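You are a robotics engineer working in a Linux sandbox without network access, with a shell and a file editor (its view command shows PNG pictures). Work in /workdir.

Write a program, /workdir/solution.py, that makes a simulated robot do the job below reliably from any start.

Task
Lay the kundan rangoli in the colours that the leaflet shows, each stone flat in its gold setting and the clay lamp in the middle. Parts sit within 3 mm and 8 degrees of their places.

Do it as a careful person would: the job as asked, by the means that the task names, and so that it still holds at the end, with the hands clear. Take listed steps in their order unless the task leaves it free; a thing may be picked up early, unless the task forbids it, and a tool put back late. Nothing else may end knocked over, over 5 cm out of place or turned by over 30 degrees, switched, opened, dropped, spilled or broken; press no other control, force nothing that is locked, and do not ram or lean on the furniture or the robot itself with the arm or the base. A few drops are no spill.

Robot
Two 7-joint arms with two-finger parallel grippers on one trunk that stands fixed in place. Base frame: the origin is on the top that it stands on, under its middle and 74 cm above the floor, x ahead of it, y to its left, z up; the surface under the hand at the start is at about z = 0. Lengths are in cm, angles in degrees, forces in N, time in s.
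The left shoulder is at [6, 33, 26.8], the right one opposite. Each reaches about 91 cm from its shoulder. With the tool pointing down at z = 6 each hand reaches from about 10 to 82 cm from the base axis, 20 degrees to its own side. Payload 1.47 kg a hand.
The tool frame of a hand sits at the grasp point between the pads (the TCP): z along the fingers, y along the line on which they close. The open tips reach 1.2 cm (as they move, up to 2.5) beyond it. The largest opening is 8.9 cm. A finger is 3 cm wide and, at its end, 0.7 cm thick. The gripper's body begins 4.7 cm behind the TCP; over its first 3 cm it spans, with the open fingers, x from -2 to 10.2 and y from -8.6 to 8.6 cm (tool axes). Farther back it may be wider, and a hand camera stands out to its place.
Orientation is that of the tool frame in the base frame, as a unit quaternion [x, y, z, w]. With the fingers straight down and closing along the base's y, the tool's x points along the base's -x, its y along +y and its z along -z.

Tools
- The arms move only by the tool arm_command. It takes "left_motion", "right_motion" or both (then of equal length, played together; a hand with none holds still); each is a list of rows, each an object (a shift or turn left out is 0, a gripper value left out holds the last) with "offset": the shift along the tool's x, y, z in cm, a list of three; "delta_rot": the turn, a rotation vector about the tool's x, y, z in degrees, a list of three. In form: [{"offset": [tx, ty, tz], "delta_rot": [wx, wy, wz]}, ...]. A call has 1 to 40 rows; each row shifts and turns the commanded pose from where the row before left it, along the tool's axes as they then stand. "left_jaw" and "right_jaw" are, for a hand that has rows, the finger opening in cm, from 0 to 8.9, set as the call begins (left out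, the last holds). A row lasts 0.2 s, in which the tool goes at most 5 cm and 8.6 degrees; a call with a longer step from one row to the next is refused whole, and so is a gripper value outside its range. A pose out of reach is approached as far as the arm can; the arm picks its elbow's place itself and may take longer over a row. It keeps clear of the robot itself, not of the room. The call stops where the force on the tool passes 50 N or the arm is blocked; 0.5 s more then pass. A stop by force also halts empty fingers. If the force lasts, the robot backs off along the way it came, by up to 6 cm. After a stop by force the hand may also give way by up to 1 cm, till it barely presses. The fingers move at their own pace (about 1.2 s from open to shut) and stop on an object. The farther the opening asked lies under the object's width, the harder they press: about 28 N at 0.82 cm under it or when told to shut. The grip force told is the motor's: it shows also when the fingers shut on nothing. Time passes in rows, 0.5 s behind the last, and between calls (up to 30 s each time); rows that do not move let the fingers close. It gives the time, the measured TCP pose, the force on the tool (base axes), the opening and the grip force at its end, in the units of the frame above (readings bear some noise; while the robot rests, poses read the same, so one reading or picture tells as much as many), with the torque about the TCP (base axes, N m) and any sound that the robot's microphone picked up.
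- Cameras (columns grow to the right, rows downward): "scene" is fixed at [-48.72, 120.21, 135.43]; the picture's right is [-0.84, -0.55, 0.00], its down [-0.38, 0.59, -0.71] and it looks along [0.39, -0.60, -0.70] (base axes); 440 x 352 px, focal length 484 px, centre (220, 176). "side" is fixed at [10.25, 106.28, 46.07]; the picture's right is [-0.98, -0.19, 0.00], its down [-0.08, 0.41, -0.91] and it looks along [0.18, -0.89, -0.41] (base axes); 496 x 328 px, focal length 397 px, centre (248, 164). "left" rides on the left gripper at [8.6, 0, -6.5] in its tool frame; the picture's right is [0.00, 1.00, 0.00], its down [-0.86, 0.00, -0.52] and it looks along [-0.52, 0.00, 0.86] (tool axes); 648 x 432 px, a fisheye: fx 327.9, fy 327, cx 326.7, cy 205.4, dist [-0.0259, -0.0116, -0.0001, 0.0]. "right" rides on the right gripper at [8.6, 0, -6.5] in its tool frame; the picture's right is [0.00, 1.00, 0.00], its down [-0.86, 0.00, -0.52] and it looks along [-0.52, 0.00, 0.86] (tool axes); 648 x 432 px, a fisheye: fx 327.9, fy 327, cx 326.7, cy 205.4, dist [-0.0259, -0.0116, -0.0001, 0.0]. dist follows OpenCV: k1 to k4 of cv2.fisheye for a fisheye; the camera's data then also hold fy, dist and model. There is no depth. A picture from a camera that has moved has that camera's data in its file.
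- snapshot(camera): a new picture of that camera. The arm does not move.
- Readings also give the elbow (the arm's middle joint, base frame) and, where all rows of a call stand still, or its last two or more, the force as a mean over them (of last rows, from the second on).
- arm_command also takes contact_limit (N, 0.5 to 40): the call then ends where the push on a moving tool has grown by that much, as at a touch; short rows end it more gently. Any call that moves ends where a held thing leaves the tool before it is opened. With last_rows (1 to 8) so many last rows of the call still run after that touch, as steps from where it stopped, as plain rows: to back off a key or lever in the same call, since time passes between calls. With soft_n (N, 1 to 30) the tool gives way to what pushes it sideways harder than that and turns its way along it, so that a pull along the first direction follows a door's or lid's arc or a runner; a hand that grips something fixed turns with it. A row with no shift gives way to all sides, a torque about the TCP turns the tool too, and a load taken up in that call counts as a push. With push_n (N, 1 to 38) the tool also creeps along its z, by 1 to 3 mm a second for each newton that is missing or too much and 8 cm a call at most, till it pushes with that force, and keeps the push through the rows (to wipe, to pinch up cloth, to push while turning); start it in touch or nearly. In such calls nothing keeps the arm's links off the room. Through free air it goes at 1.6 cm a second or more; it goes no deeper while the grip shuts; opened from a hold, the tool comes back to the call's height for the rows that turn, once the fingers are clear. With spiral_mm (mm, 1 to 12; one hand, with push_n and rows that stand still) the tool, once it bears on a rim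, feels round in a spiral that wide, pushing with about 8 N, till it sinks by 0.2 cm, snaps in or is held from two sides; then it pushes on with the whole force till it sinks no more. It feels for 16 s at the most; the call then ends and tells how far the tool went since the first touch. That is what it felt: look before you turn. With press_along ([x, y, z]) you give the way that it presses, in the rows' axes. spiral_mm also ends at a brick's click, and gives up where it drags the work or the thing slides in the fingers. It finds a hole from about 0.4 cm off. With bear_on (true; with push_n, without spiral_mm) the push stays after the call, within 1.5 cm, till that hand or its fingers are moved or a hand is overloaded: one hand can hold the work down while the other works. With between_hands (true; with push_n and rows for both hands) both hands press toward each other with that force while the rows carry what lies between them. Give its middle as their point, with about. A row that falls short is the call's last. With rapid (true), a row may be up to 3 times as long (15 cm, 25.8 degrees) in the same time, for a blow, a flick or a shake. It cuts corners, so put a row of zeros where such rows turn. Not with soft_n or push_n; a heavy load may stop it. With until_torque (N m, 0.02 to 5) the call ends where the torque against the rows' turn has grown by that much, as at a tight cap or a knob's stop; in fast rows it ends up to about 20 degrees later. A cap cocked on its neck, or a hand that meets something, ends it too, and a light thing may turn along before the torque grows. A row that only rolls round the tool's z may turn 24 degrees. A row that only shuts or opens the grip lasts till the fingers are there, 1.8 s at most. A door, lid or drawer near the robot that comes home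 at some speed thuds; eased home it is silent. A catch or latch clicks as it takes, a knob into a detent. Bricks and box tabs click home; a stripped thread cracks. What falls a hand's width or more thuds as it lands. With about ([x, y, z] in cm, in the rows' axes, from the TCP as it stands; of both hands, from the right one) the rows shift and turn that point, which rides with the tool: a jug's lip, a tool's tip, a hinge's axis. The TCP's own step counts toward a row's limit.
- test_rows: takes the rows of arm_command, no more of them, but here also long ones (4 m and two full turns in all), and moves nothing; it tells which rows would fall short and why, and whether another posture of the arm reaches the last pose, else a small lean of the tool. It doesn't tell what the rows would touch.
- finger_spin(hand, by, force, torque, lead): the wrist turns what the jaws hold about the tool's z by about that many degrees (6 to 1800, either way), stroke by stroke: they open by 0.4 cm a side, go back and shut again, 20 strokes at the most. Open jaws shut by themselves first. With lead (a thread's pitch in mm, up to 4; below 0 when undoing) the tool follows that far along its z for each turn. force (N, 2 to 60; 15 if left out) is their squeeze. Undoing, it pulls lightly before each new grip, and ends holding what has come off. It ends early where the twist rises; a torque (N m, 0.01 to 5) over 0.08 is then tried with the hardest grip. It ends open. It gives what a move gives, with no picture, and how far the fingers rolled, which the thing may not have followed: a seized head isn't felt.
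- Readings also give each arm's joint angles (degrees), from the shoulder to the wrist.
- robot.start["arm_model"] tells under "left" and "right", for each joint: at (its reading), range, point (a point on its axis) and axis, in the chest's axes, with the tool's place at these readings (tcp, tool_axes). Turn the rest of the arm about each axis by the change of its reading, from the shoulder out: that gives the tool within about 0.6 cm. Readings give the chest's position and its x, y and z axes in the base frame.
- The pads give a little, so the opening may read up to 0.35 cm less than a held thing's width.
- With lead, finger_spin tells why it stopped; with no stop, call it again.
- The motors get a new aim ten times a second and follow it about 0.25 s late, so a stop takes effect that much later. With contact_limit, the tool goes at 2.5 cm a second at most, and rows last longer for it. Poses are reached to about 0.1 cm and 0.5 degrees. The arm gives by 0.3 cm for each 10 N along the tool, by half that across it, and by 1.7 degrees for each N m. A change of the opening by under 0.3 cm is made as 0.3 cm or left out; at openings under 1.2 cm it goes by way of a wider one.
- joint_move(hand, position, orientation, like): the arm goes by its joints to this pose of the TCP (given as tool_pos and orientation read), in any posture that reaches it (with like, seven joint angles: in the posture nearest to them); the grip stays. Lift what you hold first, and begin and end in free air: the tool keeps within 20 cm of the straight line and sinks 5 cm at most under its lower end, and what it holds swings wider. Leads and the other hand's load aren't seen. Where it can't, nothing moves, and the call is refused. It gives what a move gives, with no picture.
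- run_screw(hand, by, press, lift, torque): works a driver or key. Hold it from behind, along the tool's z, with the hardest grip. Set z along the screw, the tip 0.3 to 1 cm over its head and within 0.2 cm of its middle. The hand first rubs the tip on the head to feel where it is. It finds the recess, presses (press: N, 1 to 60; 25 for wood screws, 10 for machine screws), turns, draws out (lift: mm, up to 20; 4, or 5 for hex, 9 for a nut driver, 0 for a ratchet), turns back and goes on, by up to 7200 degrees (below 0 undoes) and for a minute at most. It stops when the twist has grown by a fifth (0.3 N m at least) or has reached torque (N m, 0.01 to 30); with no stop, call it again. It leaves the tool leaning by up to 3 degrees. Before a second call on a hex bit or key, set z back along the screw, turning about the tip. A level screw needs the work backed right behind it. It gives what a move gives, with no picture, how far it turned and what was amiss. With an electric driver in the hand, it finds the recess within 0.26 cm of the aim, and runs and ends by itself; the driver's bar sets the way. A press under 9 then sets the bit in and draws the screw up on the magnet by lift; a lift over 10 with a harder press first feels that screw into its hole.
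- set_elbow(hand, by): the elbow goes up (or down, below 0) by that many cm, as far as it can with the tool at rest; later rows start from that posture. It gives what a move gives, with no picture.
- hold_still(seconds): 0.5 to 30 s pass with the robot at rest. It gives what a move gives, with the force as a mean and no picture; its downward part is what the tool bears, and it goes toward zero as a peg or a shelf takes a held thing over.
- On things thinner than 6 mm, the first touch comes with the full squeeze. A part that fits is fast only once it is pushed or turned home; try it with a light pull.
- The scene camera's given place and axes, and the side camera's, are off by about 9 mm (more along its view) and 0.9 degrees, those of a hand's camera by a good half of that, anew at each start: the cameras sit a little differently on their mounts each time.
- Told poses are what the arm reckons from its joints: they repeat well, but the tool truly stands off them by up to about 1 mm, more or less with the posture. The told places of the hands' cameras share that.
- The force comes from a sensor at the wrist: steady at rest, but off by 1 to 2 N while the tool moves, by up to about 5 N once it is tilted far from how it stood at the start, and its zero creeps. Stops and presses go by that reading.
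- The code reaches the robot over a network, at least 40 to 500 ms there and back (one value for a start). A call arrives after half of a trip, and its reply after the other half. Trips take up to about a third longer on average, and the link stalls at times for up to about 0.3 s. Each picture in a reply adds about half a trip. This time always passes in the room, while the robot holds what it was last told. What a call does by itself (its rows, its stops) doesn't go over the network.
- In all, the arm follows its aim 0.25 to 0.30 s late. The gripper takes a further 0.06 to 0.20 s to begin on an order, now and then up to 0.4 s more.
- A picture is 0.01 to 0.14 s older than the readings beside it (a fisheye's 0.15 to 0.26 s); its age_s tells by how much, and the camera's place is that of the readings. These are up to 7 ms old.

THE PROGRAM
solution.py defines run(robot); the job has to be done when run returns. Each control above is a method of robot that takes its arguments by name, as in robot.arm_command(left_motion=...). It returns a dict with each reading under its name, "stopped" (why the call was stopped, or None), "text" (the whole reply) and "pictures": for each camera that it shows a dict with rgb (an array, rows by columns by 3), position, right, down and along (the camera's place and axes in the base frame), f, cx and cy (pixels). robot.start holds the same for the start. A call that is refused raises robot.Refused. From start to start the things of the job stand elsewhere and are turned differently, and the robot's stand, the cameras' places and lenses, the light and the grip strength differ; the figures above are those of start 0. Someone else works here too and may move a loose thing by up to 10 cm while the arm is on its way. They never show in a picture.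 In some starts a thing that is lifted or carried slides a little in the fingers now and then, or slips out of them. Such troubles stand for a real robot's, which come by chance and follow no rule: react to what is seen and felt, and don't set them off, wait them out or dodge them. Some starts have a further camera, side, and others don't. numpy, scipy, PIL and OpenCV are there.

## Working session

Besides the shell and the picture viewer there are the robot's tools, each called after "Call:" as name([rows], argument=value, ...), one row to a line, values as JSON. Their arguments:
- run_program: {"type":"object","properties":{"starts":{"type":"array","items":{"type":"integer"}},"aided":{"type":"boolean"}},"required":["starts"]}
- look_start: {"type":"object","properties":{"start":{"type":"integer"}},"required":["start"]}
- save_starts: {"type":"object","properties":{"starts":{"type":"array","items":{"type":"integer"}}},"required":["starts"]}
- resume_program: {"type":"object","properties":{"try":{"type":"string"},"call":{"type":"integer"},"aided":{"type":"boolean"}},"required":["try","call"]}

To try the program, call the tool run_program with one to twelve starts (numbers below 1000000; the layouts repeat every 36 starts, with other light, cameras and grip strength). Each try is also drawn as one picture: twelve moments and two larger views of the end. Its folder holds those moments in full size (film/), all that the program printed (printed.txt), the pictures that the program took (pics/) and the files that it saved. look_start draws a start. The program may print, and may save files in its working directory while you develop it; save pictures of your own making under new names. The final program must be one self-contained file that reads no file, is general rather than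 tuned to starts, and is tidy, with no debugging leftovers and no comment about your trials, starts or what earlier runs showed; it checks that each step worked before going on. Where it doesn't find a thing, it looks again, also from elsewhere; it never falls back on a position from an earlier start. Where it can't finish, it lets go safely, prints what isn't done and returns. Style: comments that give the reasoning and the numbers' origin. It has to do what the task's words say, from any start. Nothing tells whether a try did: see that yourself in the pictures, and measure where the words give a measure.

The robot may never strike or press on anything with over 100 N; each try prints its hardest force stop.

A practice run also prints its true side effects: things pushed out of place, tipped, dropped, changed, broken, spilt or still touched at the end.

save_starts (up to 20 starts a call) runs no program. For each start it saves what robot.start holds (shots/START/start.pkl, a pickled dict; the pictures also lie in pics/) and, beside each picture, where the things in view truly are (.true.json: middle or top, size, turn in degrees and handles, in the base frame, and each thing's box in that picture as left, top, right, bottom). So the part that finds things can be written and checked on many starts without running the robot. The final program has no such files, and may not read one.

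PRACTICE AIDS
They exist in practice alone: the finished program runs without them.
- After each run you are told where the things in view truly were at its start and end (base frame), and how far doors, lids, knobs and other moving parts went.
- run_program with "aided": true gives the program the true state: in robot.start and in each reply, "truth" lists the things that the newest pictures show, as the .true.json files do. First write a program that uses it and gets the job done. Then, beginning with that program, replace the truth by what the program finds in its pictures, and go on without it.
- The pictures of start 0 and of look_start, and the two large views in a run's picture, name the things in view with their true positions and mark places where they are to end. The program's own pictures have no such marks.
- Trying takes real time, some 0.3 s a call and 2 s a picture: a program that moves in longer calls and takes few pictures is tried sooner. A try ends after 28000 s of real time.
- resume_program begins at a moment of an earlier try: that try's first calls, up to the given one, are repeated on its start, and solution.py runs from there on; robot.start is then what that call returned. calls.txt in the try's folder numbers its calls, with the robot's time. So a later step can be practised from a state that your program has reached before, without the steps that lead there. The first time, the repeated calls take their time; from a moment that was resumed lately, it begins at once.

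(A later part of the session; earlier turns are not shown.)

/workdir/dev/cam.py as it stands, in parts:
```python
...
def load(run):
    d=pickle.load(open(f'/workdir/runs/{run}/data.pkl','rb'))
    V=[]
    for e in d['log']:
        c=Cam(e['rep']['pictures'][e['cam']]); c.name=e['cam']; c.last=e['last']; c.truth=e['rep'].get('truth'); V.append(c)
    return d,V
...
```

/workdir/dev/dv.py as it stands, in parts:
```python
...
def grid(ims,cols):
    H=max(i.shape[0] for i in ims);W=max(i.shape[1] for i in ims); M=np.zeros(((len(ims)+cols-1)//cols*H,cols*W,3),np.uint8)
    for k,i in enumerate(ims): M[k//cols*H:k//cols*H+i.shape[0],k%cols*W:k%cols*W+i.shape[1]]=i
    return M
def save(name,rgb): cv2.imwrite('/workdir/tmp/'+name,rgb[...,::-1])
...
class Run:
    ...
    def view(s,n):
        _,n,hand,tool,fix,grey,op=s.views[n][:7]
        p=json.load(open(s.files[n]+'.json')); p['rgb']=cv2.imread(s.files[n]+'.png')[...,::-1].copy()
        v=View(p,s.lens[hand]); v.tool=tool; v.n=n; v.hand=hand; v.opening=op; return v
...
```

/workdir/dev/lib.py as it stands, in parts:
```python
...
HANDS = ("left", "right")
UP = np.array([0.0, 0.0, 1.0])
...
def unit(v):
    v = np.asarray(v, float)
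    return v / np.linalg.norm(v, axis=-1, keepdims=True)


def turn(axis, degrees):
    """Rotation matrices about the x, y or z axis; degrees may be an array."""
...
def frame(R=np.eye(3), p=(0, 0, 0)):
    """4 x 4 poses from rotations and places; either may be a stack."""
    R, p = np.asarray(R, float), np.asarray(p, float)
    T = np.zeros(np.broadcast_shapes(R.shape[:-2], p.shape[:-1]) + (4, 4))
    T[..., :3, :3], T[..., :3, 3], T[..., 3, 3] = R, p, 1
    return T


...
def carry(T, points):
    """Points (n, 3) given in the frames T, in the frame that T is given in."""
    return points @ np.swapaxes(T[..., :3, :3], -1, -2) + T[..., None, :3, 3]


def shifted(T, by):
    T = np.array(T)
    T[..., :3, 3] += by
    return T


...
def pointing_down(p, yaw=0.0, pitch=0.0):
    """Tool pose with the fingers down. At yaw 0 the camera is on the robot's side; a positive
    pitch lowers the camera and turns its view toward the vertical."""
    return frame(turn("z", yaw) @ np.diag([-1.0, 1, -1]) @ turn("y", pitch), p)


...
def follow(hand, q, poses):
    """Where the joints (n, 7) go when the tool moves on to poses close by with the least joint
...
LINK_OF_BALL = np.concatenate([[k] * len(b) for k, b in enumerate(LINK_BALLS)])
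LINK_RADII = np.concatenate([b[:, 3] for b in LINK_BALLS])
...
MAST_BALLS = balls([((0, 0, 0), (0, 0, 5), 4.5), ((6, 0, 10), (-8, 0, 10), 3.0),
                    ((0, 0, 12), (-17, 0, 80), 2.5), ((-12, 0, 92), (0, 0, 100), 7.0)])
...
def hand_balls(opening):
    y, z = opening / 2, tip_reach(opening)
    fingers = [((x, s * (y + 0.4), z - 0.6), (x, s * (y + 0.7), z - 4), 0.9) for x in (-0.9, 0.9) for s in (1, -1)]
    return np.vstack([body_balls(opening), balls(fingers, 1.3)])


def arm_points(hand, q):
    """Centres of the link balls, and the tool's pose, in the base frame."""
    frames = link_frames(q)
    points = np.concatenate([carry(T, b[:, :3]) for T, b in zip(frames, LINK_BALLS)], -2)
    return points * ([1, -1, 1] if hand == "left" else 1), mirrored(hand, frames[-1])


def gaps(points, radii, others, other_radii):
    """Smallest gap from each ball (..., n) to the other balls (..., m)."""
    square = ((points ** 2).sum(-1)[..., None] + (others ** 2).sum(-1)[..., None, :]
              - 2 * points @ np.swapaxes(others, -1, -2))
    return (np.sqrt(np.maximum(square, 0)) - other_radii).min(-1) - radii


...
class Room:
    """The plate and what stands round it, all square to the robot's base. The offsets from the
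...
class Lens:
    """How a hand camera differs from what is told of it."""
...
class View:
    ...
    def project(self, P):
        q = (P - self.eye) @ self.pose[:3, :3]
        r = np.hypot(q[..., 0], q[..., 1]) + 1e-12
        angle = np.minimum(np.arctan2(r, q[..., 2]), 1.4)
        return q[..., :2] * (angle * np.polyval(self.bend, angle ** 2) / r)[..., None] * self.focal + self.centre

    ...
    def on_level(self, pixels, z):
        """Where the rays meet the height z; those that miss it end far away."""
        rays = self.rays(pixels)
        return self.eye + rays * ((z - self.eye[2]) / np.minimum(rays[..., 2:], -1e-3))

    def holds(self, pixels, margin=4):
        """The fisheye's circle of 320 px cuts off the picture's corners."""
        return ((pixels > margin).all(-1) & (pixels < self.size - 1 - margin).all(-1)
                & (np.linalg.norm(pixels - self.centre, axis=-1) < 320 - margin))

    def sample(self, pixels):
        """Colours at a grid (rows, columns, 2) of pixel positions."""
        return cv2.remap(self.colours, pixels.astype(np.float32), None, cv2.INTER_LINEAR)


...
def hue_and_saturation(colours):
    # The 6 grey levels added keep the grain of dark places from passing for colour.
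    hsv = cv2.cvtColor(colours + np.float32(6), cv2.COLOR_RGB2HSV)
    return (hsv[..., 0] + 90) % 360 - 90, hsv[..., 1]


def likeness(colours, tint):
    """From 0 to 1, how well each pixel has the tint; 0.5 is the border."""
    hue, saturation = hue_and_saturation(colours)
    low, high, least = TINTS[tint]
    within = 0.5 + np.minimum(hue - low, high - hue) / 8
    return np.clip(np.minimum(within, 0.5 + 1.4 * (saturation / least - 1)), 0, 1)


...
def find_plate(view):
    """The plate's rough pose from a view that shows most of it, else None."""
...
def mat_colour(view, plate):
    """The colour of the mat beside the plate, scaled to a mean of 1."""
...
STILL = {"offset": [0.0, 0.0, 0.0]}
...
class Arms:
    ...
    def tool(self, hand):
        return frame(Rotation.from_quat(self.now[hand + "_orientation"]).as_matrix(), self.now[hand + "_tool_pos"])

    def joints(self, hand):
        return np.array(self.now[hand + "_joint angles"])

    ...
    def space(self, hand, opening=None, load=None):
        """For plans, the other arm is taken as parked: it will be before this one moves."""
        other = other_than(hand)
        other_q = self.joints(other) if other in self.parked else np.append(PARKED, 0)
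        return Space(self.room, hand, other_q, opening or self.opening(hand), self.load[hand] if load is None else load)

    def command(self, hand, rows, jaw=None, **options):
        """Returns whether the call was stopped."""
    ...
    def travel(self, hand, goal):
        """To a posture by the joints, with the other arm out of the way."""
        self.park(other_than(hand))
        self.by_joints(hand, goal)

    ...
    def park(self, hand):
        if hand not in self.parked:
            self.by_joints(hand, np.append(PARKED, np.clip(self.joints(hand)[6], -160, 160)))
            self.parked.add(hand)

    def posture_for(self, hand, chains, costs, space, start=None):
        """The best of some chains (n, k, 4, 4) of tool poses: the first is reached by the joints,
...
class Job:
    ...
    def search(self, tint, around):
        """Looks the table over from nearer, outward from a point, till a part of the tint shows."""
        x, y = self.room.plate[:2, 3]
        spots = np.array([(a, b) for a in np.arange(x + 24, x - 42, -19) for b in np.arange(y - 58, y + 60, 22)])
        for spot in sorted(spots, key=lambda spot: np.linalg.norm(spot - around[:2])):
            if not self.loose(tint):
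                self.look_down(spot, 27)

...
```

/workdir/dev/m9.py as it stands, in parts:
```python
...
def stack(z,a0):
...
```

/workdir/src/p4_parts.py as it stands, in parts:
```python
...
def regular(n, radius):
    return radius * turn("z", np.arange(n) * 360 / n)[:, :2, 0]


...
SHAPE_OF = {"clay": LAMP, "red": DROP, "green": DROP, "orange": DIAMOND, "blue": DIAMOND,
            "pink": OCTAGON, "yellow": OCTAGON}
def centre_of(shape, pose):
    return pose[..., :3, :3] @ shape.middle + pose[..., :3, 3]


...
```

View /workdir/runs/008_start7/film.png

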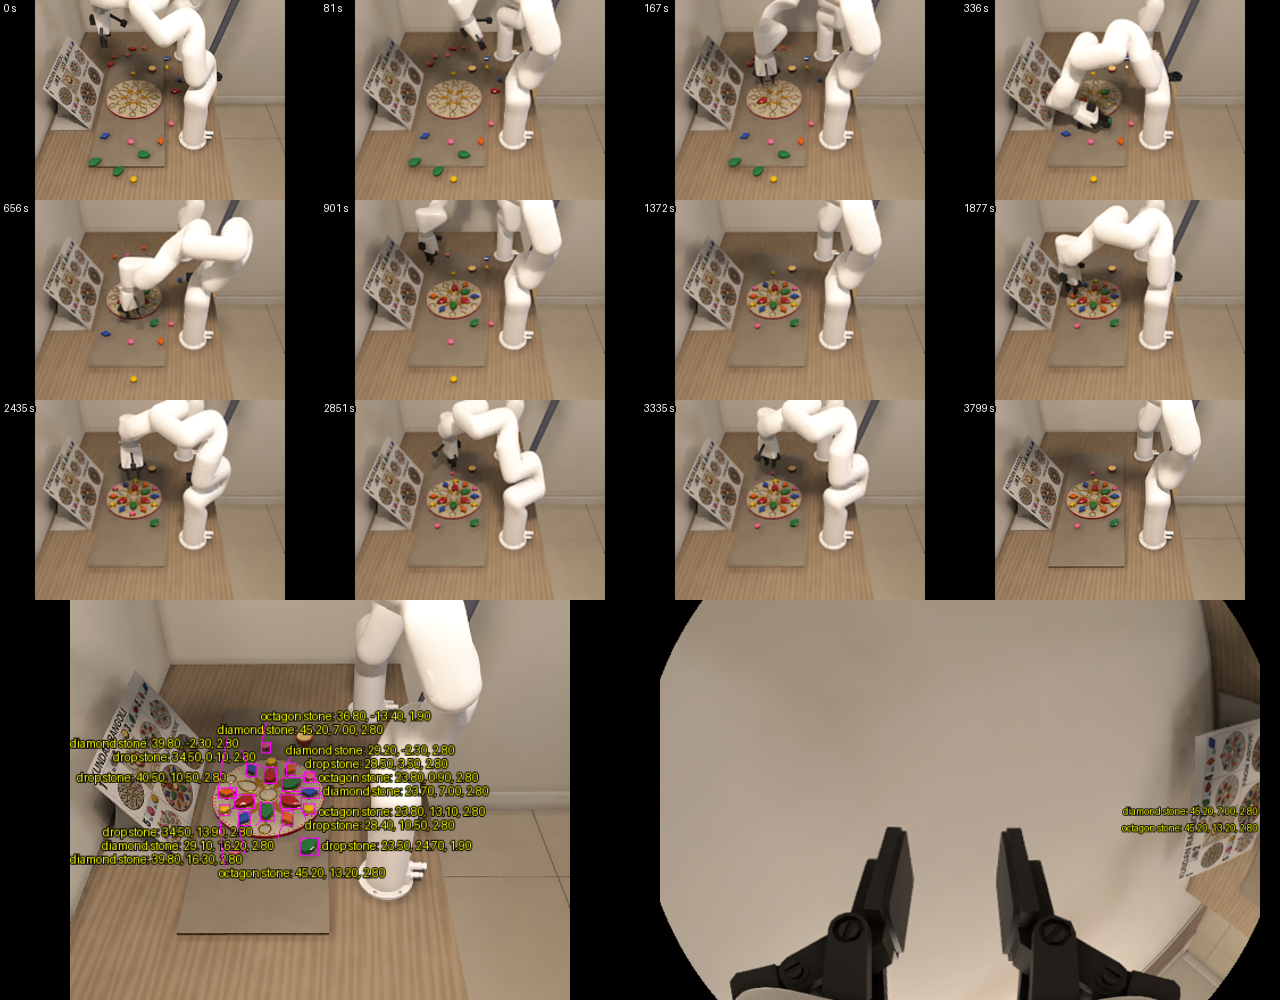

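```bash
cd /workdir && L=runs/008_start7/log.txt; python3 - <<'EOF'
import re
L=open('/workdir/runs/008_start7/log.txt').read().splitlines()
g=None
for i,l in enumerate(L):
    m=re.search(r'refit \d+ \[\s*(\S+)\s+(\S+)\s+(\S+)\s*\]',l)
    if m: c=[float(x) for x in m.groups()]
    if '== handle' in l: name=' '.join(l.split('handle')[1].split()[:2])
    m=re.search(r'arm_command (\w+) at \[\s*(\S+)\s+(\S+)\s+(\S+)\s*\] w (\S+) F (\[.*?\])(.*)',l)
    if m:
        z=float(m.group(4))
        if 'refit' in L[i+1]: g=z
        if 'STOP' in l and 'plate' in L[i-1] and g:
            lev=0 if c[2]<1.4 else .9 if c[2]<2.3 else 1.86
            print(l[:11],name,m.group(1),'height %.2f'%(z-g-(1.86-lev)),m.group(6),L[i+1][12:70] if 'SETB' in L[i+1] else '')
EOF
grep -n "pink\|held .*MOVED\|in the way" $L | grep -v "new part\|gone" | cut -c1-180 | head -60
```

```text
[ 107  161] red drop right height -0.03 [0.2, 0.5, 0.4] 
[ 154  248] green drop left height -0.03 [0.0, 0.0, 0.4] 
[ 170  276] green drop left height -0.03 [0.4, 0.0, 0.5] 
[ 235  400] red drop right height 0.25 [0.3, 0.4, 0.4]   !! SETBACK the red drop stands on the rim
[ 254  441] red drop right height -0.03 [0.0, 0.7, 0.8] 
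[ 270  473] red drop right height 0.25 [0.1, 0.2, -0.1]   !! SETBACK the red drop stands on the rim
[ 289  515] red drop right height 0.26 [0.3, 0.7, -0.1] 
[ 394  716] blue diamond left height -0.05 [0.7, -0.2, 0.0] 
[ 416  759] orange diamond left height -0.06 [0.6, -0.5, -0.6] 
[ 443  824] blue diamond right height -0.07 [0.2, 0.9, 0.0] 
[ 468  874] orange diamond right height -0.08 [0.5, 1.0, 0.0] 
[ 500  937] orange diamond right height -0.05 [0.4, 0.9, -0.2] 
[ 543 1020] blue diamond left height -0.06 [0.2, -0.1, 0.1] 
[ 565 1062] pink octagon left height -0.06 [0.6, 0.0, 0.2] 
[ 581 1091] pink octagon left height 0.20 [0.5, -0.5, -0.9]   !! SETBACK the pink octagon stands on the rim
[ 600 1131] yellow octagon left height 0.24 [0.3, 0.1, -0.2]   !! SETBACK the yellow octagon stands on the rim
[ 620 1171] yellow octagon left height -0.04 [0.8, -0.3, -0.5] 
[ 641 1208] yellow octagon right height -0.04 [0.0, 1.2, 0.0] 
[ 701 1329] pink octagon right height -0.05 [1.0, 0.6, -0.1] 
[ 715 1354] yellow octagon right height 1.90 [0.6, 0.5, 0.1]   !! SETBACK something is in the way over the setting
[ 745 1413] pink octagon left height -0.07 [0.7, -0.4, -0.1] 
[ 768 1460] yellow octagon right height 1.86 [1.0, 0.7, 0.6]   !! SETBACK something is in the way over the setting
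[ 797 1524] yellow octagon right height 1.88 [0.8, 0.6, 0.4]   !! SETBACK something is in the way over the setting
[ 819 1565] yellow octagon left height 0.03 [0.7, -0.1, -0.2] 
[ 836 1597] yellow octagon right height 0.27 [0.7, 0.5, -0.5] 
[1189 2242] pink octagon left height -0.04 [1.1, 0.0, -0.3] 
[1207 2277] yellow octagon left height 0.03 [0.1, 0.1, -0.4] 
[1274 2387] yellow octagon right height 0.35 [0.5, 0.9, -0.8]   !! SETBACK the yellow octagon stands on the rim
[1293 2422] yellow octagon right height 0.21 [0.1, 0.8, -1.0] 
8:[  46   81]   part pink [33.95 36.    1.9 ] 2 34
16:[  46   81]   part pink [15.58 24.53  1.  ] 2 35
23:[  46   81]   part pink [ 41.28 -31.36   1.9 ] 4 34
416:[ 474  886]   lying pink [472, 474] [ 41.36 -31.54   1.93] tilt 0.0 yaw -1.4 True score 0.88 cpu 0.2 TRUE d=[-0.04 -0.04  0.03] yaw -4.0 tilt 0
481:[ 545 1024] == handle pink octagon [15.32 24.56  1.  ] setbacks 0 seen 76 True
482:[ 549 1033]   lying pink [547, 549] [15.53 24.54  1.05] tilt 0.0 yaw 15.3 True score 0.82 cpu 0.2 TRUE d=[-0.07  0.04  0.05] yaw 150.0 tilt 0
499:[ 567 1065]   seated 567 pink octagon 210 off [-0.03  0.01 -0.  ] turn 0.6 score 0.64 TRUE d=[ 0.09 -0.04  0.06] yaw 30.0 tilt 0
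500:[ 567 1065] == handle pink octagon [33.92 35.95  1.9 ] setbacks 0 seen 75 True
501:[ 571 1072]   lying pink [569, 571] [33.95 36.    1.96] tilt 0.0 yaw 29.5 True score 0.77 cpu 0.2 
513:[ 581 1091]   !! SETBACK the pink octagon stands on the rim
538:[ 610 1148]   lying pink [608, 610] [40.98 26.68  2.02] tilt 161.8 yaw -133.4 False score 0.60 cpu 0.1 
603:[ 683 1290]   held 683 MOVED d [ 0.22 -0.03  0.  ] score 0.35 world [24.12 13.09  8.37] tilt 0.3 yaw 104.8 
609:[ 687 1302] == handle pink octagon [ 41.36 -31.54   1.93] setbacks 0 seen 37 True
610:[ 691 1309]   lying pink [689, 691] [ 41.42 -31.53   1.95] tilt 0.0 yaw -3.5 True score 0.83 cpu 0.2 TRUE d=[ 0.02 -0.03  0.05] yaw -4.0 tilt 0
624:[ 703 1332]   seated 703 pink octagon 330 off [-0.02 -0.01 -0.  ] turn 0.8 score 0.66 TRUE d=[0.13 0.03 0.06] yaw -30.0 tilt 0
637:[ 715 1354]   !! SETBACK something is in the way over the setting
648:[ 731 1387] == handle pink octagon [40.98 26.68  2.02] setbacks 1 seen 90 True
649:[ 735 1394]   lying pink [733, 735] [40.94 26.58  1.93] tilt 0.0 yaw 7.8 True score 0.79 cpu 0.1 
664:[ 747 1416]   seated 747 pink octagon 90 off [ 0.03 -0.01 -0.  ] turn 1.8 score 0.59 
681:[ 768 1460]   !! SETBACK something is in the way over the setting
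702:[ 797 1524]   !! SETBACK something is in the way over the setting
754:[ 841 1607]   DOUBT 841 pink octagon 210 off [-0.11 -0.05 -0.  ] turn 0.4 score 0.50 TRUE d=[ 0.09 -0.04  0.06] yaw 30.0 tilt 0
756:[ 841 1607]   seated 841 pink octagon 330 off [ 0.04 -0.11 -0.  ] turn 1.4 score 0.66 TRUE d=[0.13 0.03 0.06] yaw -30.0 tilt 0
757:[ 841 1607]   seated 841 pink octagon 90 off [ 0.04  0.07 -0.  ] turn 3.2 score 0.55 
772:[ 843 1614]   seated 843 pink octagon 210 off [-0.12  0.01 -0.  ] turn 0.3 score 0.58 TRUE d=[ 0.09 -0.04  0.06] yaw 30.0 tilt 0
774:[ 843 1614]   seated 843 pink octagon 330 off [ 0.09 -0.02 -0.  ] turn 3.6 score 0.54 TRUE d=[0.13 0.03 0.06] yaw -30.0 tilt 0
775:[ 843 1614]   DOUBT 843 pink octagon 90 off [-0.18  0.3   0.  ] turn 3.0 score 0.00 
789:[ 853 1629]   check seat pink octagon
790:[ 857 1637]   lying pink [855, 857] [23.75  0.85  2.84] tilt 0.0 yaw 30.8 True score 0.65 cpu 0.2 TRUE d=[-0.05 -0.05  0.04] yaw 30.0 tilt 0
812:[ 885 1687]   check seat pink octagon
813:[ 889 1692]   lying pink [887, 889] [34.32 19.2   3.22] tilt 116.0 yaw 5.4 False score 0.39 cpu 0.1 
814:[ 891 1696]   lying pink [887, 889, 891] [34.6  19.25  3.12] tilt 113.9 yaw 123.8 False score 0.30 cpu 0.2 
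815:[ 893 1698]   lying pink [889, 891, 893] [34.5  19.37  2.93] tilt 139.2 yaw 122.4 False score 0.26 cpu 0.2 
816:[ 893 1698]   !! SETBACK what was taken for a pink octagon does not fit one
822:[ 899 1710] == handle pink octagon [34.32 19.27  2.86] setbacks 0 seen 3 False
824:[ 903 1716]   lying pink [901, 903] [34.59 19.46  3.15] tilt 129.9 yaw 99.7 False score 0.43 cpu 0.1 
825:[ 905 1719]   lying pink [901, 903, 905] [34.49 19.4   3.23] tilt 65.9 yaw 37.9 False score 0.29 cpu 0.2 
826:[ 907 1726]   lying pink [903, 905, 907] [34.42 19.34  3.03] tilt 119.9 yaw -108.0 False score 0.23 cpu 0.2 
827:[ 907 1726]   !! SETBACK what was taken for a pink octagon does not fit one
834:[ 915 1742] == handle pink octagon [34.31 19.26  2.86] setbacks 0 seen 4 False
836:[ 919 1748]   lying pink [917, 919] [34.57 19.4   3.21] tilt 128.1 yaw 106.5 False score 0.46 cpu 0.1 
837:[ 921 1751]   lying pink [917, 919, 921] [34.5  19.44  3.11] tilt 112.8 yaw 150.9 False score 0.38 cpu 0.2 
838:[ 923 1758]   lying pink [919, 921, 923] [34.48 19.28  2.82] tilt 0.0 yaw -0.8 True score 0.67 cpu 0.3 
1037:[1175 2216] == handle pink octagon [41.12 26.62  1.9 ] setbacks 0 seen 111 True
1038:[1179 2223]   lying pink [1177, 1179] [41.07 26.6   1.97] tilt 0.0 yaw 8.6 True score 0.76 cpu 0.2 
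1052:[1191 2246]   seated 1191 pink octagon 90 off [-0.01  0.03 -0.  ] turn 1.3 score 0.60 
1179:[1298 2434]   seated 1298 pink octagon 210 off [-0.02 -0.1  -0.  ] turn 0.9 score 0.53 TRUE d=[-0.05 -0.05  0.04] yaw 30.0 tilt 0
1180:[1298 2434]   seated 1298 pink octagon 330 off [ 0.01 -0.11 -0.  ] turn 1.4 score 0.68 TRUE d=[0.13 0.03 0.06] yaw -30.0 tilt 0
1182:[1298 2434]   seated 1298 pink octagon 90 off [ 0.    0.06 -0.  ] turn 4.4 score 0.56 
1197:[1300 2440]   seated 1300 pink octagon 210 off [-0.01  0.02 -0.  ] turn 0.4 score 0.57 TRUE d=[-0.05 -0.05  0.04] yaw 30.0 tilt 0
1198:[1300 2440]   DOUBT 1300 pink octagon 330 off [ 0.12 -0.01 -0.  ] turn 2.0 score 0.48 TRUE d=[0.13 0.03 0.06] yaw -30.0 tilt 0
1200:[1300 2440]   DOUBT 1300 pink octagon 90 off [0.07 0.19 0.  ] turn 0.6 score 0.03 
1238:[1338 2509]   check seat pink octagon
1239:[1342 2513]   lying pink [1340, 1342] [44.97  0.79  3.11] tilt 116.3 yaw -3.7 False score 0.48 cpu 0.1 TRUE d=[-0.13 -0.01  0.31] yaw -30.0 tilt 0
1240:[1344 2517]   lying pink [1340, 1342, 1344] [44.96  0.75  3.17] tilt 117.6 yaw -6.1 False score 0.42 cpu 0.2 TRUE d=[-0.14 -0.05  0.37] yaw -30.0 tilt 0
1241:[1346 2520]   lying pink [1342, 1344, 1346] [45.13  0.9   3.06] tilt 118.8 yaw 125.6 False score 0.30 cpu 0.2 TRUE d=[0.03 0.1  0.26] yaw -30.0 tilt 0
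1242:[1346 2520]   !! SETBACK what was taken for a pink octagon does not fit one
1243:[1346 2520]   check seat pink octagon
1245:[1350 2525]   lying pink [1348, 1350] [34.52 19.55  3.16] tilt 129.5 yaw 102.9 False score 0.44 cpu 0.1 
1246:[1352 2528]   lying pink [1348, 1350, 1352] [34.59 19.47  3.16] tilt 103.0 yaw 84.7 False score 0.31 cpu 0.2 
```

```bash
cd /workdir/dev && cat > h3.py <<'EOF'
from dv import *
r=Run('008_start7'); P=r.plate
print(len(r.views),len(r.files))
def seat(rad,d): return P@frame(turn('z',d))@frame(p=[rad,0,0])
ims=[]
def tintim(v,tint,pose,out=210):
    sh=SHAPE_OF[tint]; c=v.project(centre_of(sh,pose)); h=4*328/np.linalg.norm(centre_of(sh,pose)-v.eye)
    g=np.linspace(-h,h,out); uv=np.stack(np.meshgrid(g,g),-1)+c
    a=cv2.remap(v.picture['rgb'],uv.astype(np.float32),None,cv2.INTER_CUBIC); a=(255*(a/255.)**.75).astype(np.uint8)
    l=(likeness(v.sample(uv),tint)*255).astype(np.uint8)
    cv2.putText(a,str(v.n),(3,14),0,.45,(255,255,255))
    return [a,np.dstack([l]*3)]
for n,tint,T in [(887,'pink',seat(12.32,90)),(889,'pink',seat(12.32,90)),(1340,'pink',seat(12.32,330)),(841,'yellow',seat(12.32,30)),(841,'yellow',seat(12.32,150)),(843,'yellow',seat(12.32,270)),(843,'yellow',seat(12.32,150)),(841,'orange',seat(10.72,0)),(843,'orange',seat(10.72,120)),
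  (96,'yellow',frame(p=[27.66,7.25,1.86])),(96,'yellow',frame(p=[36,2.72,1.86])),(132,'yellow',frame(p=[31.35,11.19,1.86]))]:
    ims+=tintim(r.view(n),tint,T)
save('a.png',grid(ims,6))
print(r.lens['left'].grey,r.lens['right'].grey)
EOF
python3 h3.py
```

```text
950 950
[1.18 1.   0.81] [1.22 1.   0.78]
```

View /workdir/tmp/a.png

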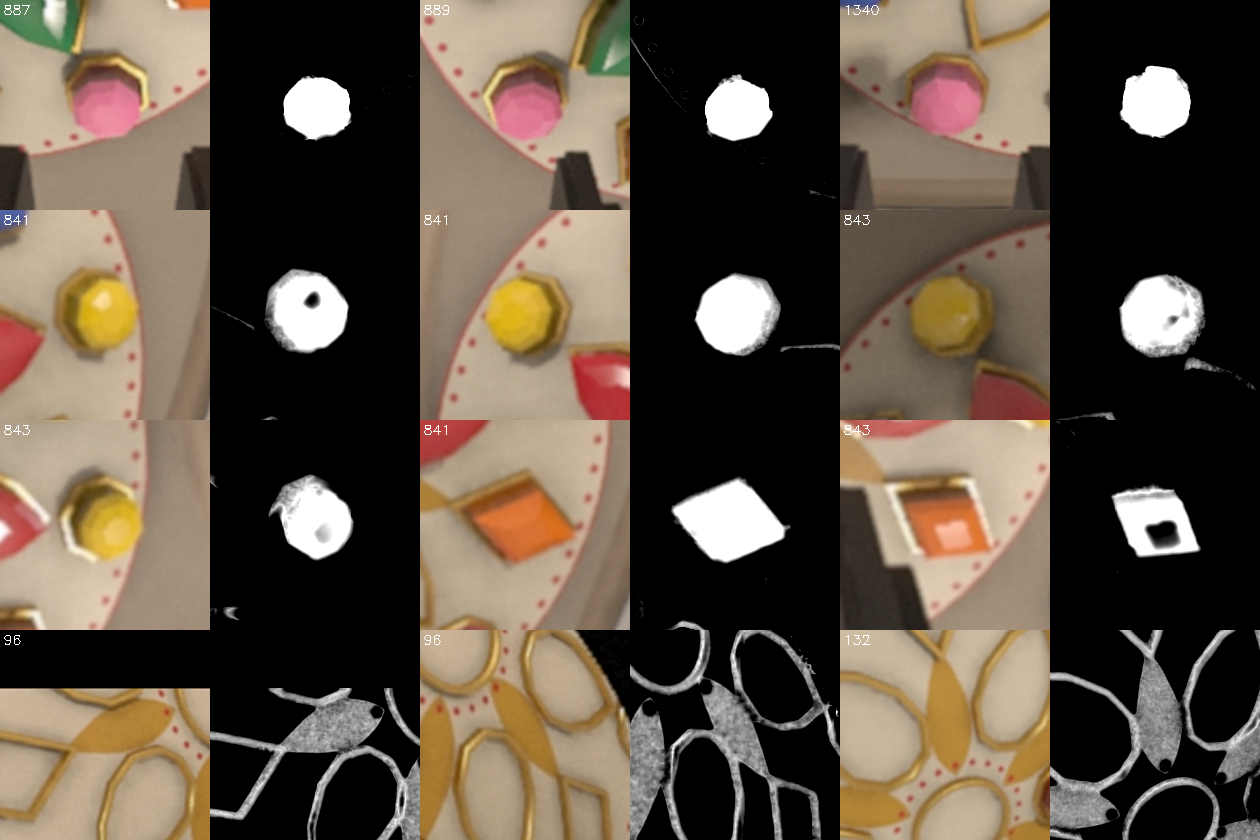

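```bash
cd /workdir/dev && cat > h4.py <<'EOF'
from dv import *
for s in range(36):
    d=pickle.load(open(f'/workdir/shots/{s}/start.pkl','rb'))
    for h in HANDS:
        v=View(d['pictures'][h],Lens())
        try: P=find_plate(v)
        except Exception as e: P=None
        if P is None: continue
        try: g=mat_colour(v,P)
        except Exception: continue
        L=Lens(); L.grey=g; v=View(d['pictures'][h],L)
        def hs(pts):
            px=v.project(carry(P,pts)); ok=v.holds(px); hh,ss=hue_and_saturation(v.sample(px[None])); return np.median(hh[0][ok]),np.median(ss[0][ok])
        pet=hs(np.vstack([np.pad(regular(6,r),((0,0),(0,1))) for r in (5,5.3,5.6,6)]))
        cream=hs(np.pad(regular(6,13)@turn('z',15)[:2,:2],((0,0),(0,1))))
        hh,ss=hue_and_saturation(cv2.GaussianBlur(v.colours,(0,0),1))
        px=np.stack(np.meshgrid(np.arange(648.),np.arange(432.)),-1); W=v.on_level(px,2)
        off=(np.linalg.norm(W[...,:2]-P[:2,3],axis=-1)>16)&(W[...,0]<P[0,3]+17)
        m=cv2.erode((off&(hh>40)&(hh<70)&(ss>.5)).astype(np.uint8),np.ones((3,3)))>0
        print(s,h,g,'petal %.1f %.2f cream %.0f %.2f'%(*pet,*cream),'yellow',np.percentile(hh[m],[5,50,95]).round(1) if m.sum()>20 else None, '%.2f'%np.median(ss[m]) if m.sum()>20 else '')
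EOF
python3 h4.py 2>/dev/null
```

```text
3 left [1.27 0.98 0.75] petal 40.6 0.58 cream 190 0.05 yellow [44.8 51.3 53.3] 0.65
8 left [1.18 1.   0.81] petal 40.1 0.53 cream 197 0.05 yellow [49.1 50.1 51.8] 0.84
10 left [1.2 1.  0.8] petal 41.6 0.55 cream 198 0.07 yellow [49.8 51.7 53. ] 0.76
12 left [1.16 1.   0.83] petal 41.8 0.61 cream 202 0.04 yellow [46.9 48.9 53.9] 0.68
13 left [1.18 1.   0.82] petal 41.8 0.61 cream 189 0.04 yellow [45.7 50.5 52.8] 0.72
16 left [1.19 1.   0.81] petal 40.4 0.58 cream 204 0.06 yellow [47.2 50.3 51.9] 0.72
19 left [1.18 1.01 0.81] petal 40.2 0.55 cream 200 0.06 yellow [47.  51.5 52.7] 0.73
23 left [1.2 1.  0.8] petal 40.7 0.58 cream 200 0.06 yellow [47.6 49.8 51.7] 0.65
27 left [1.21 1.   0.78] petal 40.8 0.58 cream 191 0.05 yellow [47.8 49.9 52.5] 0.73
29 left [1.17 1.01 0.82] petal 40.6 0.54 cream 201 0.05 yellow [48.6 50.  53.7] 0.66
31 left [1.17 1.   0.83] petal 40.7 0.56 cream 202 0.06 yellow None 
33 left [1.2 1.  0.8] petal 41.5 0.60 cream 190 0.05 yellow [47.1 50.9 53.9] 0.67
```

```bash
cd /workdir && cat dev/lib.py > solution.py && cat >> solution.py <<'EOF'

def run(robot):
    import pickle
    a=Arms(robot); a.room=Room(frame(p=[34.5,7,1.86])); rng=np.random.default_rng(1); out=[]; moves=[]
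    class W:
        Refused=robot.Refused
        def __getattr__(s,k): return getattr(robot,k)
        def joint_move(s,**kw):
            q0=a.joints(kw['hand'])
            try: r=robot.joint_move(**kw)
            except robot.Refused: moves.append((kw['hand'],q0,np.array(kw['like']),None)); raise
            moves.append((kw['hand'],q0,np.array(kw['like']),np.array(r[kw['hand']+'_joint angles']))); return r
    a.robot=W()
    a.park('left'); h='right'
    a.command(h,[STILL]*6,4.2)
    n=0
    while n<70:
        b=np.radians(rng.uniform(-110,110)); r=rng.uniform(10,20)
        p=np.array([6+r*np.cos(b),-33+r*np.sin(b),rng.uniform(10.5,13)])
        T=pointing_down(p,rng.uniform(0,360),rng.choice([0,0,-16,16,-30]))
        best=a.posture_for(h,T[None,None],np.zeros(1),a.space(h))
        if best is None: continue
        try: a.travel(h,best[2])
        except Setback as e: print(e); continue
        n+=1; T=a.tool(h); q=a.joints(h); inward=unit(np.append([6,-33]-p[:2],0))
        for k in range(5):
            d=unit(-UP*rng.uniform(0,1)+turn('z',rng.uniform(-60,60))@inward*rng.uniform(0,1)) if k else -UP
            rows=[{'offset':(T[:3,:3].T@d*.4).tolist()}]*(20 if k==0 else 30)
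            rep=robot.test_rows(right_motion=rows)
            out.append((q,T,d,len(rows),rep['text']))
    pickle.dump((out,moves),open('probe.pkl','wb'))
EOF
```

```text
(no output)
```

Call:
run_program(starts=[7], aided=true)

```text
start 7: the program ran to its end; ended at 459 s after 551 calls; force stops 0; side effects: none; picture: runs/009_start7/film.png
truly, at the start (base frame, cm): drop stone middle [50.5, -22.5, 1.9], turned -124.0 degrees; drop stone middle [48.3, 46.3, 1.9], turned -155.0 degrees; drop stone middle [39.0, -40.0, 1.0], turned 162.0 degrees; drop stone middle [38.0, 50.0, 1.0], turned -138.0 degrees; drop stone middle [12.6, 0.8, 1.0], turned -179.0 degrees; drop stone middle [27.8, 42.7, 1.9], turned 170.0 degrees; diamond stone middle [9.7, -8.5, 1.0], turned -71.0 degrees; diamond stone middle [49.0, -29.6, 1.9], turned 76.0 degrees; diamond stone middle [16.4, -29.2, 1.0], turned -143.0 degrees; diamond stone middle [20.6, 35.6, 1.9], turned 99.0 degrees; diamond stone middle [46.1, 32.5, 1.9], turned -152.0 degrees; diamond stone middle [31.6, -41.0, 1.0], turned -65.0 degrees; octagon stone middle [36.5, -13.0, 1.9], turned -5.0 degrees; octagon stone middle [41.4, -31.5, 1.9], turned -4.0 degrees; octagon stone middle [31.6, 54.0, 1.0], turned -25.0 degrees; octagon stone middle [15.6, 24.5, 1.0], turned 150.0 degrees
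truly, at the end (base frame, cm): drop stone middle [50.5, -22.5, 1.9], turned -124.0 degrees; drop stone middle [48.3, 46.3, 1.9], turned -155.0 degrees; drop stone middle [39.0, -40.0, 1.0], turned 162.0 degrees; drop stone middle [38.0, 50.0, 1.0], turned -138.0 degrees; drop stone middle [12.6, 0.8, 1.0], turned -179.0 degrees; drop stone middle [27.8, 42.7, 1.9], turned 170.0 degrees; diamond stone middle [9.7, -8.5, 1.0], turned -71.0 degrees; diamond stone middle [49.0, -29.6, 1.9], turned 76.0 degrees; diamond stone middle [16.4, -29.2, 1.0], turned -143.0 degrees; diamond stone middle [20.6, 35.6, 1.9], turned 99.0 degrees; diamond stone middle [46.1, 32.5, 1.9], turned -152.0 degrees; diamond stone middle [31.6, -41.0, 1.0], turned -65.0 degrees; octagon stone middle [36.5, -13.0, 1.9], turned -5.0 degrees; octagon stone middle [41.4, -31.5, 1.9], turned -4.0 degrees; octagon stone middle [31.6, 54.0, 1.0], turned -25.0 degrees; octagon stone middle [15.6, 24.5, 1.0], turned 150.0 degrees
a move was refused: it found no way there; nothing moved
a move was refused: it found no way there; nothing moved
a move was refused: it found no way there; nothing moved
a move was refused: it found no way there; nothing moved
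a move was refused: it found no way there; nothing moved
a move was refused: it found no way there; nothing moved
a move was refused: it found no way there; nothing moved
a move was refused: it found no way there; nothing moved
a move was refused: it found no way there; nothing moved
a move was refused: it found no way there; nothing moved
a move was refused: it found no way there; nothing moved
a move was refused: it found no way there; nothing moved
```

```bash
cd /workdir/dev && cat > j2.py <<'EOF'
from dv import *
import re,collections
out,moves=pickle.load(open('/workdir/runs/009_start7/probe.pkl','rb'))
print(collections.Counter(re.sub(r'[-\d.]+','#',o[4])[:230] for o in out).most_common(6))
print([o[4] for o in out if 'short' in o[4]][0][:700])
G=hand_balls(4.2)
def pairs(q):
    pts,tool=arm_points('right',q); g=carry(tool,G[:,:3])
    def L(k): return pts[LINK_OF_BALL==k],LINK_RADII[LINK_OF_BALL==k]
    d={}
    for a in (4,5,6):
        for b in range(0,a-2): d[a,b]=gaps(*L(a),*L(b)).min()
    for b in range(5): d['g',b]=gaps(g,G[:,3],*L(b)).min()
    d['mast']=gaps(g,G[:,3],MAST_BALLS[:,:3],MAST_BALLS[:,3]).min()
    return d
rows=[]
for q,T,d,n,txt in out:
    m=re.search(r'row (\d+)[^(]*\((?:row \d+: )?([^;)]*)',txt)
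    k=int(m.group(1)) if m else n+1
    qq=q; hist=[]
    for i in range(1,min(k,n)+1):
        qq=follow('right',qq,shifted(T,d*.4*i))[0]; hist.append(qq)
    if m: rows.append((m.group(2),hist[-1],pairs(hist[-1]),k))
for why,q,p,k in rows[::4]:
    key=sorted(p,key=p.get)[:3]; print(why[:32],k,q.round(),[(x,round(float(p[x]),1)) for x in key])
EOF
python3 j2.py | cut -c1-900
```

```text
[('every row is in reach', 125), ("right hand would fall short: row #, #, #, #, #, #, #, #, #, #, #, #, #, #, #, #, #, #, #, #, #, #, #, #, #, # (row #: the arm would meet the robot's body; short by # cm and # degrees; no clear posture reaches the last pose from he", 12), ("right hand would fall short: row #, #, #, #, #, #, #, #, #, #, #, #, #, #, #, #, #, #, #, #, #, #, #, #, #, #, # (row #: the arm would meet the robot's body; short by # cm and # degrees; no clear posture reaches the last pose from", 10), ("right hand would fall short: row #, #, #, #, #, #, #, #, #, #, #, #, #, #, #, #, #, #, #, #, #, #, #, #, #, #, #, # (row #: the arm would meet the robot's body; short by # cm and # degrees; no clear posture reaches the last pose f", 10), ("right hand would fall short: row #, #, #, #, #, #, #, #, #, #, #, #, #, #, #, #, #, # (row #: the arm would meet the robot's body; short by # cm 
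right hand would fall short: row 10, 11, 12, 13, 14, 15, 16, 17, 18, 19, 20, 21, 22, 23, 24, 25, 26, 27, 28, 29, 30 (row 10: the arm would meet the robot's body; short by 0.4 cm and 0.0 degrees; no clear posture reaches the last pose from here; it does with the tool turned by [-13.0, 27.0, 0.0] degrees about the base axes)
the arm would meet the robot's b 10 [ -58.  -18.   43.  159. -158.  -37.  -15.] [(('g', 0), 1.8), (('g', 1), 2.1), ((6, 2), 2.8)]
the arm would meet the robot's b 13 [ -91.  -29.   22.  167. -164.  -41.  -70.] [(('g', 2), -0.2), (('g', 1), -0.1), ((6, 1), 1.1)]
the arm would meet the robot's b 13 [ 127.  -21.  -61.  162.  157.  -47. -157.] [(('g', 1), 1.9), (('g', 0), 2.3), ((6, 1), 5.6)]
the arm would meet the robot's b 5 [107. -22. -43. 160. 159. -55.   8.] [(('g', 1), -0.1), (('g', 0), 2.6), ((6, 1), 6.0)]
the arm would meet the robot's b 28 [ -0. -43.   9. 189.  -1.  48. -25.] [((6, 1), 0.4), ((5, 1), 1.4), ((5, 2), 1.6)]
the arm would meet the robot's b 18 [103. -40.  -0. 177. -12.  71. -15.] [(('g', 0), 1.7), (('g', 1), 4.3), ((5, 2), 5.2)]
the arm would meet the robot's b 3 [   2.  -43.   -6.  172.  158.  -41. -125.] [(('g', 1), 1.6), ((6, 1), 1.8), (('g', 0), 3.3)]
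the arm would meet the robot's b 22 [ 67. -67.  11. 188.  17.  75.  16.] [((5, 1), 0.6), ((6, 1), 1.1), (('g', 0), 1.8)]
the arm would meet the robot's b 12 [125. -27. -38. 164. 155. -40.   6.] [(('g', 0), 1.4), (('g', 1), 1.4), ((6, 1), 5.8)]
the arm would meet the robot's b 11 [160. -27. -65. 162. 161. -43.  64.] [(('g', 1), 1.3), (('g', 0), 1.7), ((6, 1), 5.6)]
the arm would meet the robot's b 16 [  70.  -50.  -11.  179.   -3.   66. -157.] [(('g', 1), 1.2), (('g', 0), 2.0), ((5, 2), 4.8)]
the arm would meet the robot's b 28 [ 33.  -5. -97. 168. 157. -13. -70.] [(('g', 0), 1.8), (('g', 1), 3.6), ((6, 1), 4.7)]
the arm would meet the robot's b 20 [-15. -22. -38. 168. 155. -32. 151.] [(('g', 0), 2.2), (('g', 1), 3.4), ((6, 1), 4.7)]
the arm would meet the robot's b 7 [  9. -44. -31. 171. 158. -37. -13.] [(('g', 0), 1.7), (('g', 1), 2.4), ((6, 1), 2.6)]
the arm would meet the robot's b 12 [-51. -39.   3. 176. -10.  72. -18.] [(('g', 0), 2.3), (('g', 1), 4.9), ((5, 2), 5.7)]
the arm would meet the robot's b 27 [   3.  -39.  -63.  181.  117.  -39. -134.] [((5, 1), 0.0), ((6, 1), 2.1), (('g', 0), 2.2)]
the arm would meet the robot's b 7 [   6.  -43.  -34.  168.  152.  -53. -147.] [(('g', 1), 1.2), (('g', 0), 3.0), ((6, 1), 3.0)]
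the arm would meet the robot's b 16 [  45.  -34.  -32.  169.  155.  -44. -148.] [(('g', 1), 1.5), (('g', 0), 2.1), ((6, 1), 3.3)]
the arm would meet the robot's b 6 [-12. -70. -59. 168. 136. -65. 133.] [(('g', 0), 0.9), (('g', 1), 1.6), ((6, 1), 5.2)]
the arm would meet the robot's b 8 [ -3. -50. -33. 171. 154. -42. -12.] [(('g', 0), 2.0), (('g', 1), 2.1), ((6, 1), 2.3)]
the arm would meet the robot's b 10 [-71. -50.  23. 175.  13.  68. 155.] [(('g', 1), 1.4), (('g', 0), 2.6), ((5, 2), 4.8)]
the arm would meet the robot's b 26 [-55. -32.  16. 182.   5.  45. 159.] [(('g', 0), 1.4), (('g', 1), 2.9), ((5, 2), 3.4)]
the arm would meet the robot's b 5 [ -24.  -54.   -7.  177.   -0.   72. -161.] [(('g', 1), 0.8), (('g', 0), 2.6), (('g', 2), 3.8)]
the arm would meet the robot's b 3 [ 80. -32. -34. 165. 155. -44.   5.] [(('g', 1), 0.8), (('g', 0), 1.3), ((6, 1), 4.7)]
the arm would meet the robot's b 2 [ 79. -36. -31. 166. 156. -48.   6.] [(('g', 1), 0.2), (('g', 0), 1.1), ((6, 1), 4.0)]
the arm would meet the robot's b 14 [ -8. -28.  -9. 173. 148. -41. 122.] [(('g', 1), 1.3), ((6, 1), 2.1), (('g', 0), 2.7)]
the arm would meet the robot's b 19 [124.  13.  32. 158. 143. -43. 178.] [(('g', 0), 2.9), (('g', 1), 6.5), ((5, 2), 7.6)]
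the arm would meet the robot's b 13 [  10.  -54.  -39.  172.  144.  -61. -156.] [(('g', 1), 1.8), ((6, 1), 2.1), (('g', 0), 2.2)]
the arm would meet the robot's b 5 [  16.  -32.  -25.  169.  160.  -43. -148.] [(('g', 1), 0.9), (('g', 0), 1.7), ((6, 1), 2.8)]
the arm would meet the robot's b 25 [ 70. -34.  -1. 176.  -5.  67.  -6.] [(('g', 0), 2.0), (('g', 1), 4.3), ((5, 2), 5.7)]
the arm would meet the robot's b 13 [ 95. -49.   9. 177.  -9.  77. -27.] [(('g', 0), 2.1), (('g', 1), 3.3), ((5, 2), 5.0)]
the arm would meet the robot's b 4 [-26. -19. -18. 165. 152. -45. 144.] [(('g', 0), 1.4), (('g', 1), 2.4), ((6, 1), 5.0)]
the arm would meet the robot's b 21 [  4.  -5. -32. 162. 156. -36. -23.] [(('g', 0), 2.2), (('g', 1), 4.8), ((6, 1), 6.4)]
the arm would meet the robot's b 10 [111. -33. -24. 168. 161. -45.  -6.] [(('g', 1), 0.2), (('g', 0), 0.8), ((6, 1), 2.8)]
the arm would meet the robot's b 29 [ 170.  -17.  -26.  168.  164.  -29. -142.] [(('g', 0), 2.4), (('g', 1), 2.5), ((6, 1), 4.2)]
the arm would meet the robot's b 11 [-96. -60.  28. 179.  42.  87.  26.] [(('g', 0), 1.9), ((5, 1), 2.4), (('g', 1), 2.9)]
the arm would meet the robot's b 4 [ -53.  -28.   35.  161. -157.  -45.  -12.] [(('g', 1), 0.7), (('g', 2), 1.4), (('g', 0), 1.5)]
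the arm would meet the robot's b 2 [ -94.  -43.  -23.  173. -163.  -29.  -66.] [((6, 1), 1.6), (('g', 0), 1.9), (('g', 1), 2.9)]
the arm would meet the robot's b 10 [ -12.  -36.  -31.  169.  155.  -45. -140.] [(('g', 1), 0.9), (('g', 0), 1.7), ((6, 1), 2.8)]
the arm would meet the robot's b 21 [125. -36.   1. 182. -27.  57. -31.] [(('g', 0), 2.2), ((6, 1), 3.2), ((5, 2), 3.7)]
the arm would meet the robot's b 23 [ 13. -18. -33. 170. 159. -27.  77.] [(('g', 0), 1.3), (('g', 1), 3.0), ((6, 1), 3.1)]
the arm would meet the robot's b 23 [ 10. -35. -37. 169. 150. -44. 169.] [(('g', 0), 2.1), (('g', 1), 2.9), ((6, 1), 3.7)]
the arm would meet the robot's b 8 [ 75. -31.   5. 171. 160. -42. -73.] [(('g', 1), 0.8), (('g', 0), 1.8), ((6, 1), 1.9)]
the arm would meet the robot's b 18 [  24.  -32.  -34.  169.  154.  -42. -115.] [(('g', 1), 2.1), (('g', 0), 2.4), ((6, 1), 3.5)]
the arm would meet the robot's b 10 [-18. -39.  -1. 172.  10.  76.  17.] [(('g', 0), 3.3), (('g', 1), 5.9), ((5, 2), 6.8)]
the arm would meet the robot's b 27 [ -41.  -21.   21.  169. -166.  -31.  107.] [(('g', 1), 1.6), ((6, 1), 1.6), (('g', 2), 1.8)]
the arm would meet the robot's b 18 [132. -11.  -8. 165. 156. -37. 146.] [(('g', 0), 1.1), (('g', 1), 3.3), ((6, 1), 5.1)]
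the arm would meet the robot's b 8 [106. -35. -29. 169. 157. -45.  -2.] [(('g', 1), 0.5), (('g', 0), 1.0), ((6, 1), 2.8)]
the arm would meet the robot's b 20 [ 131.  -55.  -49.  175.  134.  -58. -157.] [(('g', 0), 1.6), (('g', 1), 2.1), ((6, 1), 2.7)]
the arm would meet the robot's b 21 [ 22. -64.   4. 181.  -4.  78. 155.] [(('g', 1), 0.5), (('g', 0), 2.4), ((5, 2), 4.2)]
the arm would meet the robot's b 8 [  98.  -30.  -61.  162.  153.  -53. -143.] [(('g', 1), 1.8), (('g', 0), 2.8), ((6, 1), 5.8)]
the arm would meet the robot's b 18 [ 58. -43. -43. 165. 145. -55. -40.] [(('g', 0), 2.2), (('g', 1), 2.2), ((6, 1), 5.6)]
the arm would meet the robot's b 8 [  77.  -28.  -58.  161.  152.  -56. -158.] [(('g', 0), 3.2), (('g', 1), 3.4), ((6, 1), 6.6)]
the arm would meet the robot's b 23 [ 51. -18. -24. 169. 164. -28. 170.] [(('g', 0), 2.4), (('g', 1), 2.5), ((6, 1), 3.3)]
the arm would meet the robot's b 23 [ -9. -69.  -1. 184. -13.  76. 136.] [(('g', 0), 2.0), ((6, 1), 2.7), (('g', 1), 3.0)]
the arm would meet the robot's b 16 [-51. -61.  -4. 186.  -3.  71.   3.] [(('g', 0), 2.0), (('g', 1), 2.1), ((6, 1), 2.2)]
the arm would meet the robot's b 18 [  44.  -34.   34.  171. -152.  -42.   98.] [(('g', 2), -2.4), ((6, 2), -1.7), (('g', 1), -1.3)]
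```

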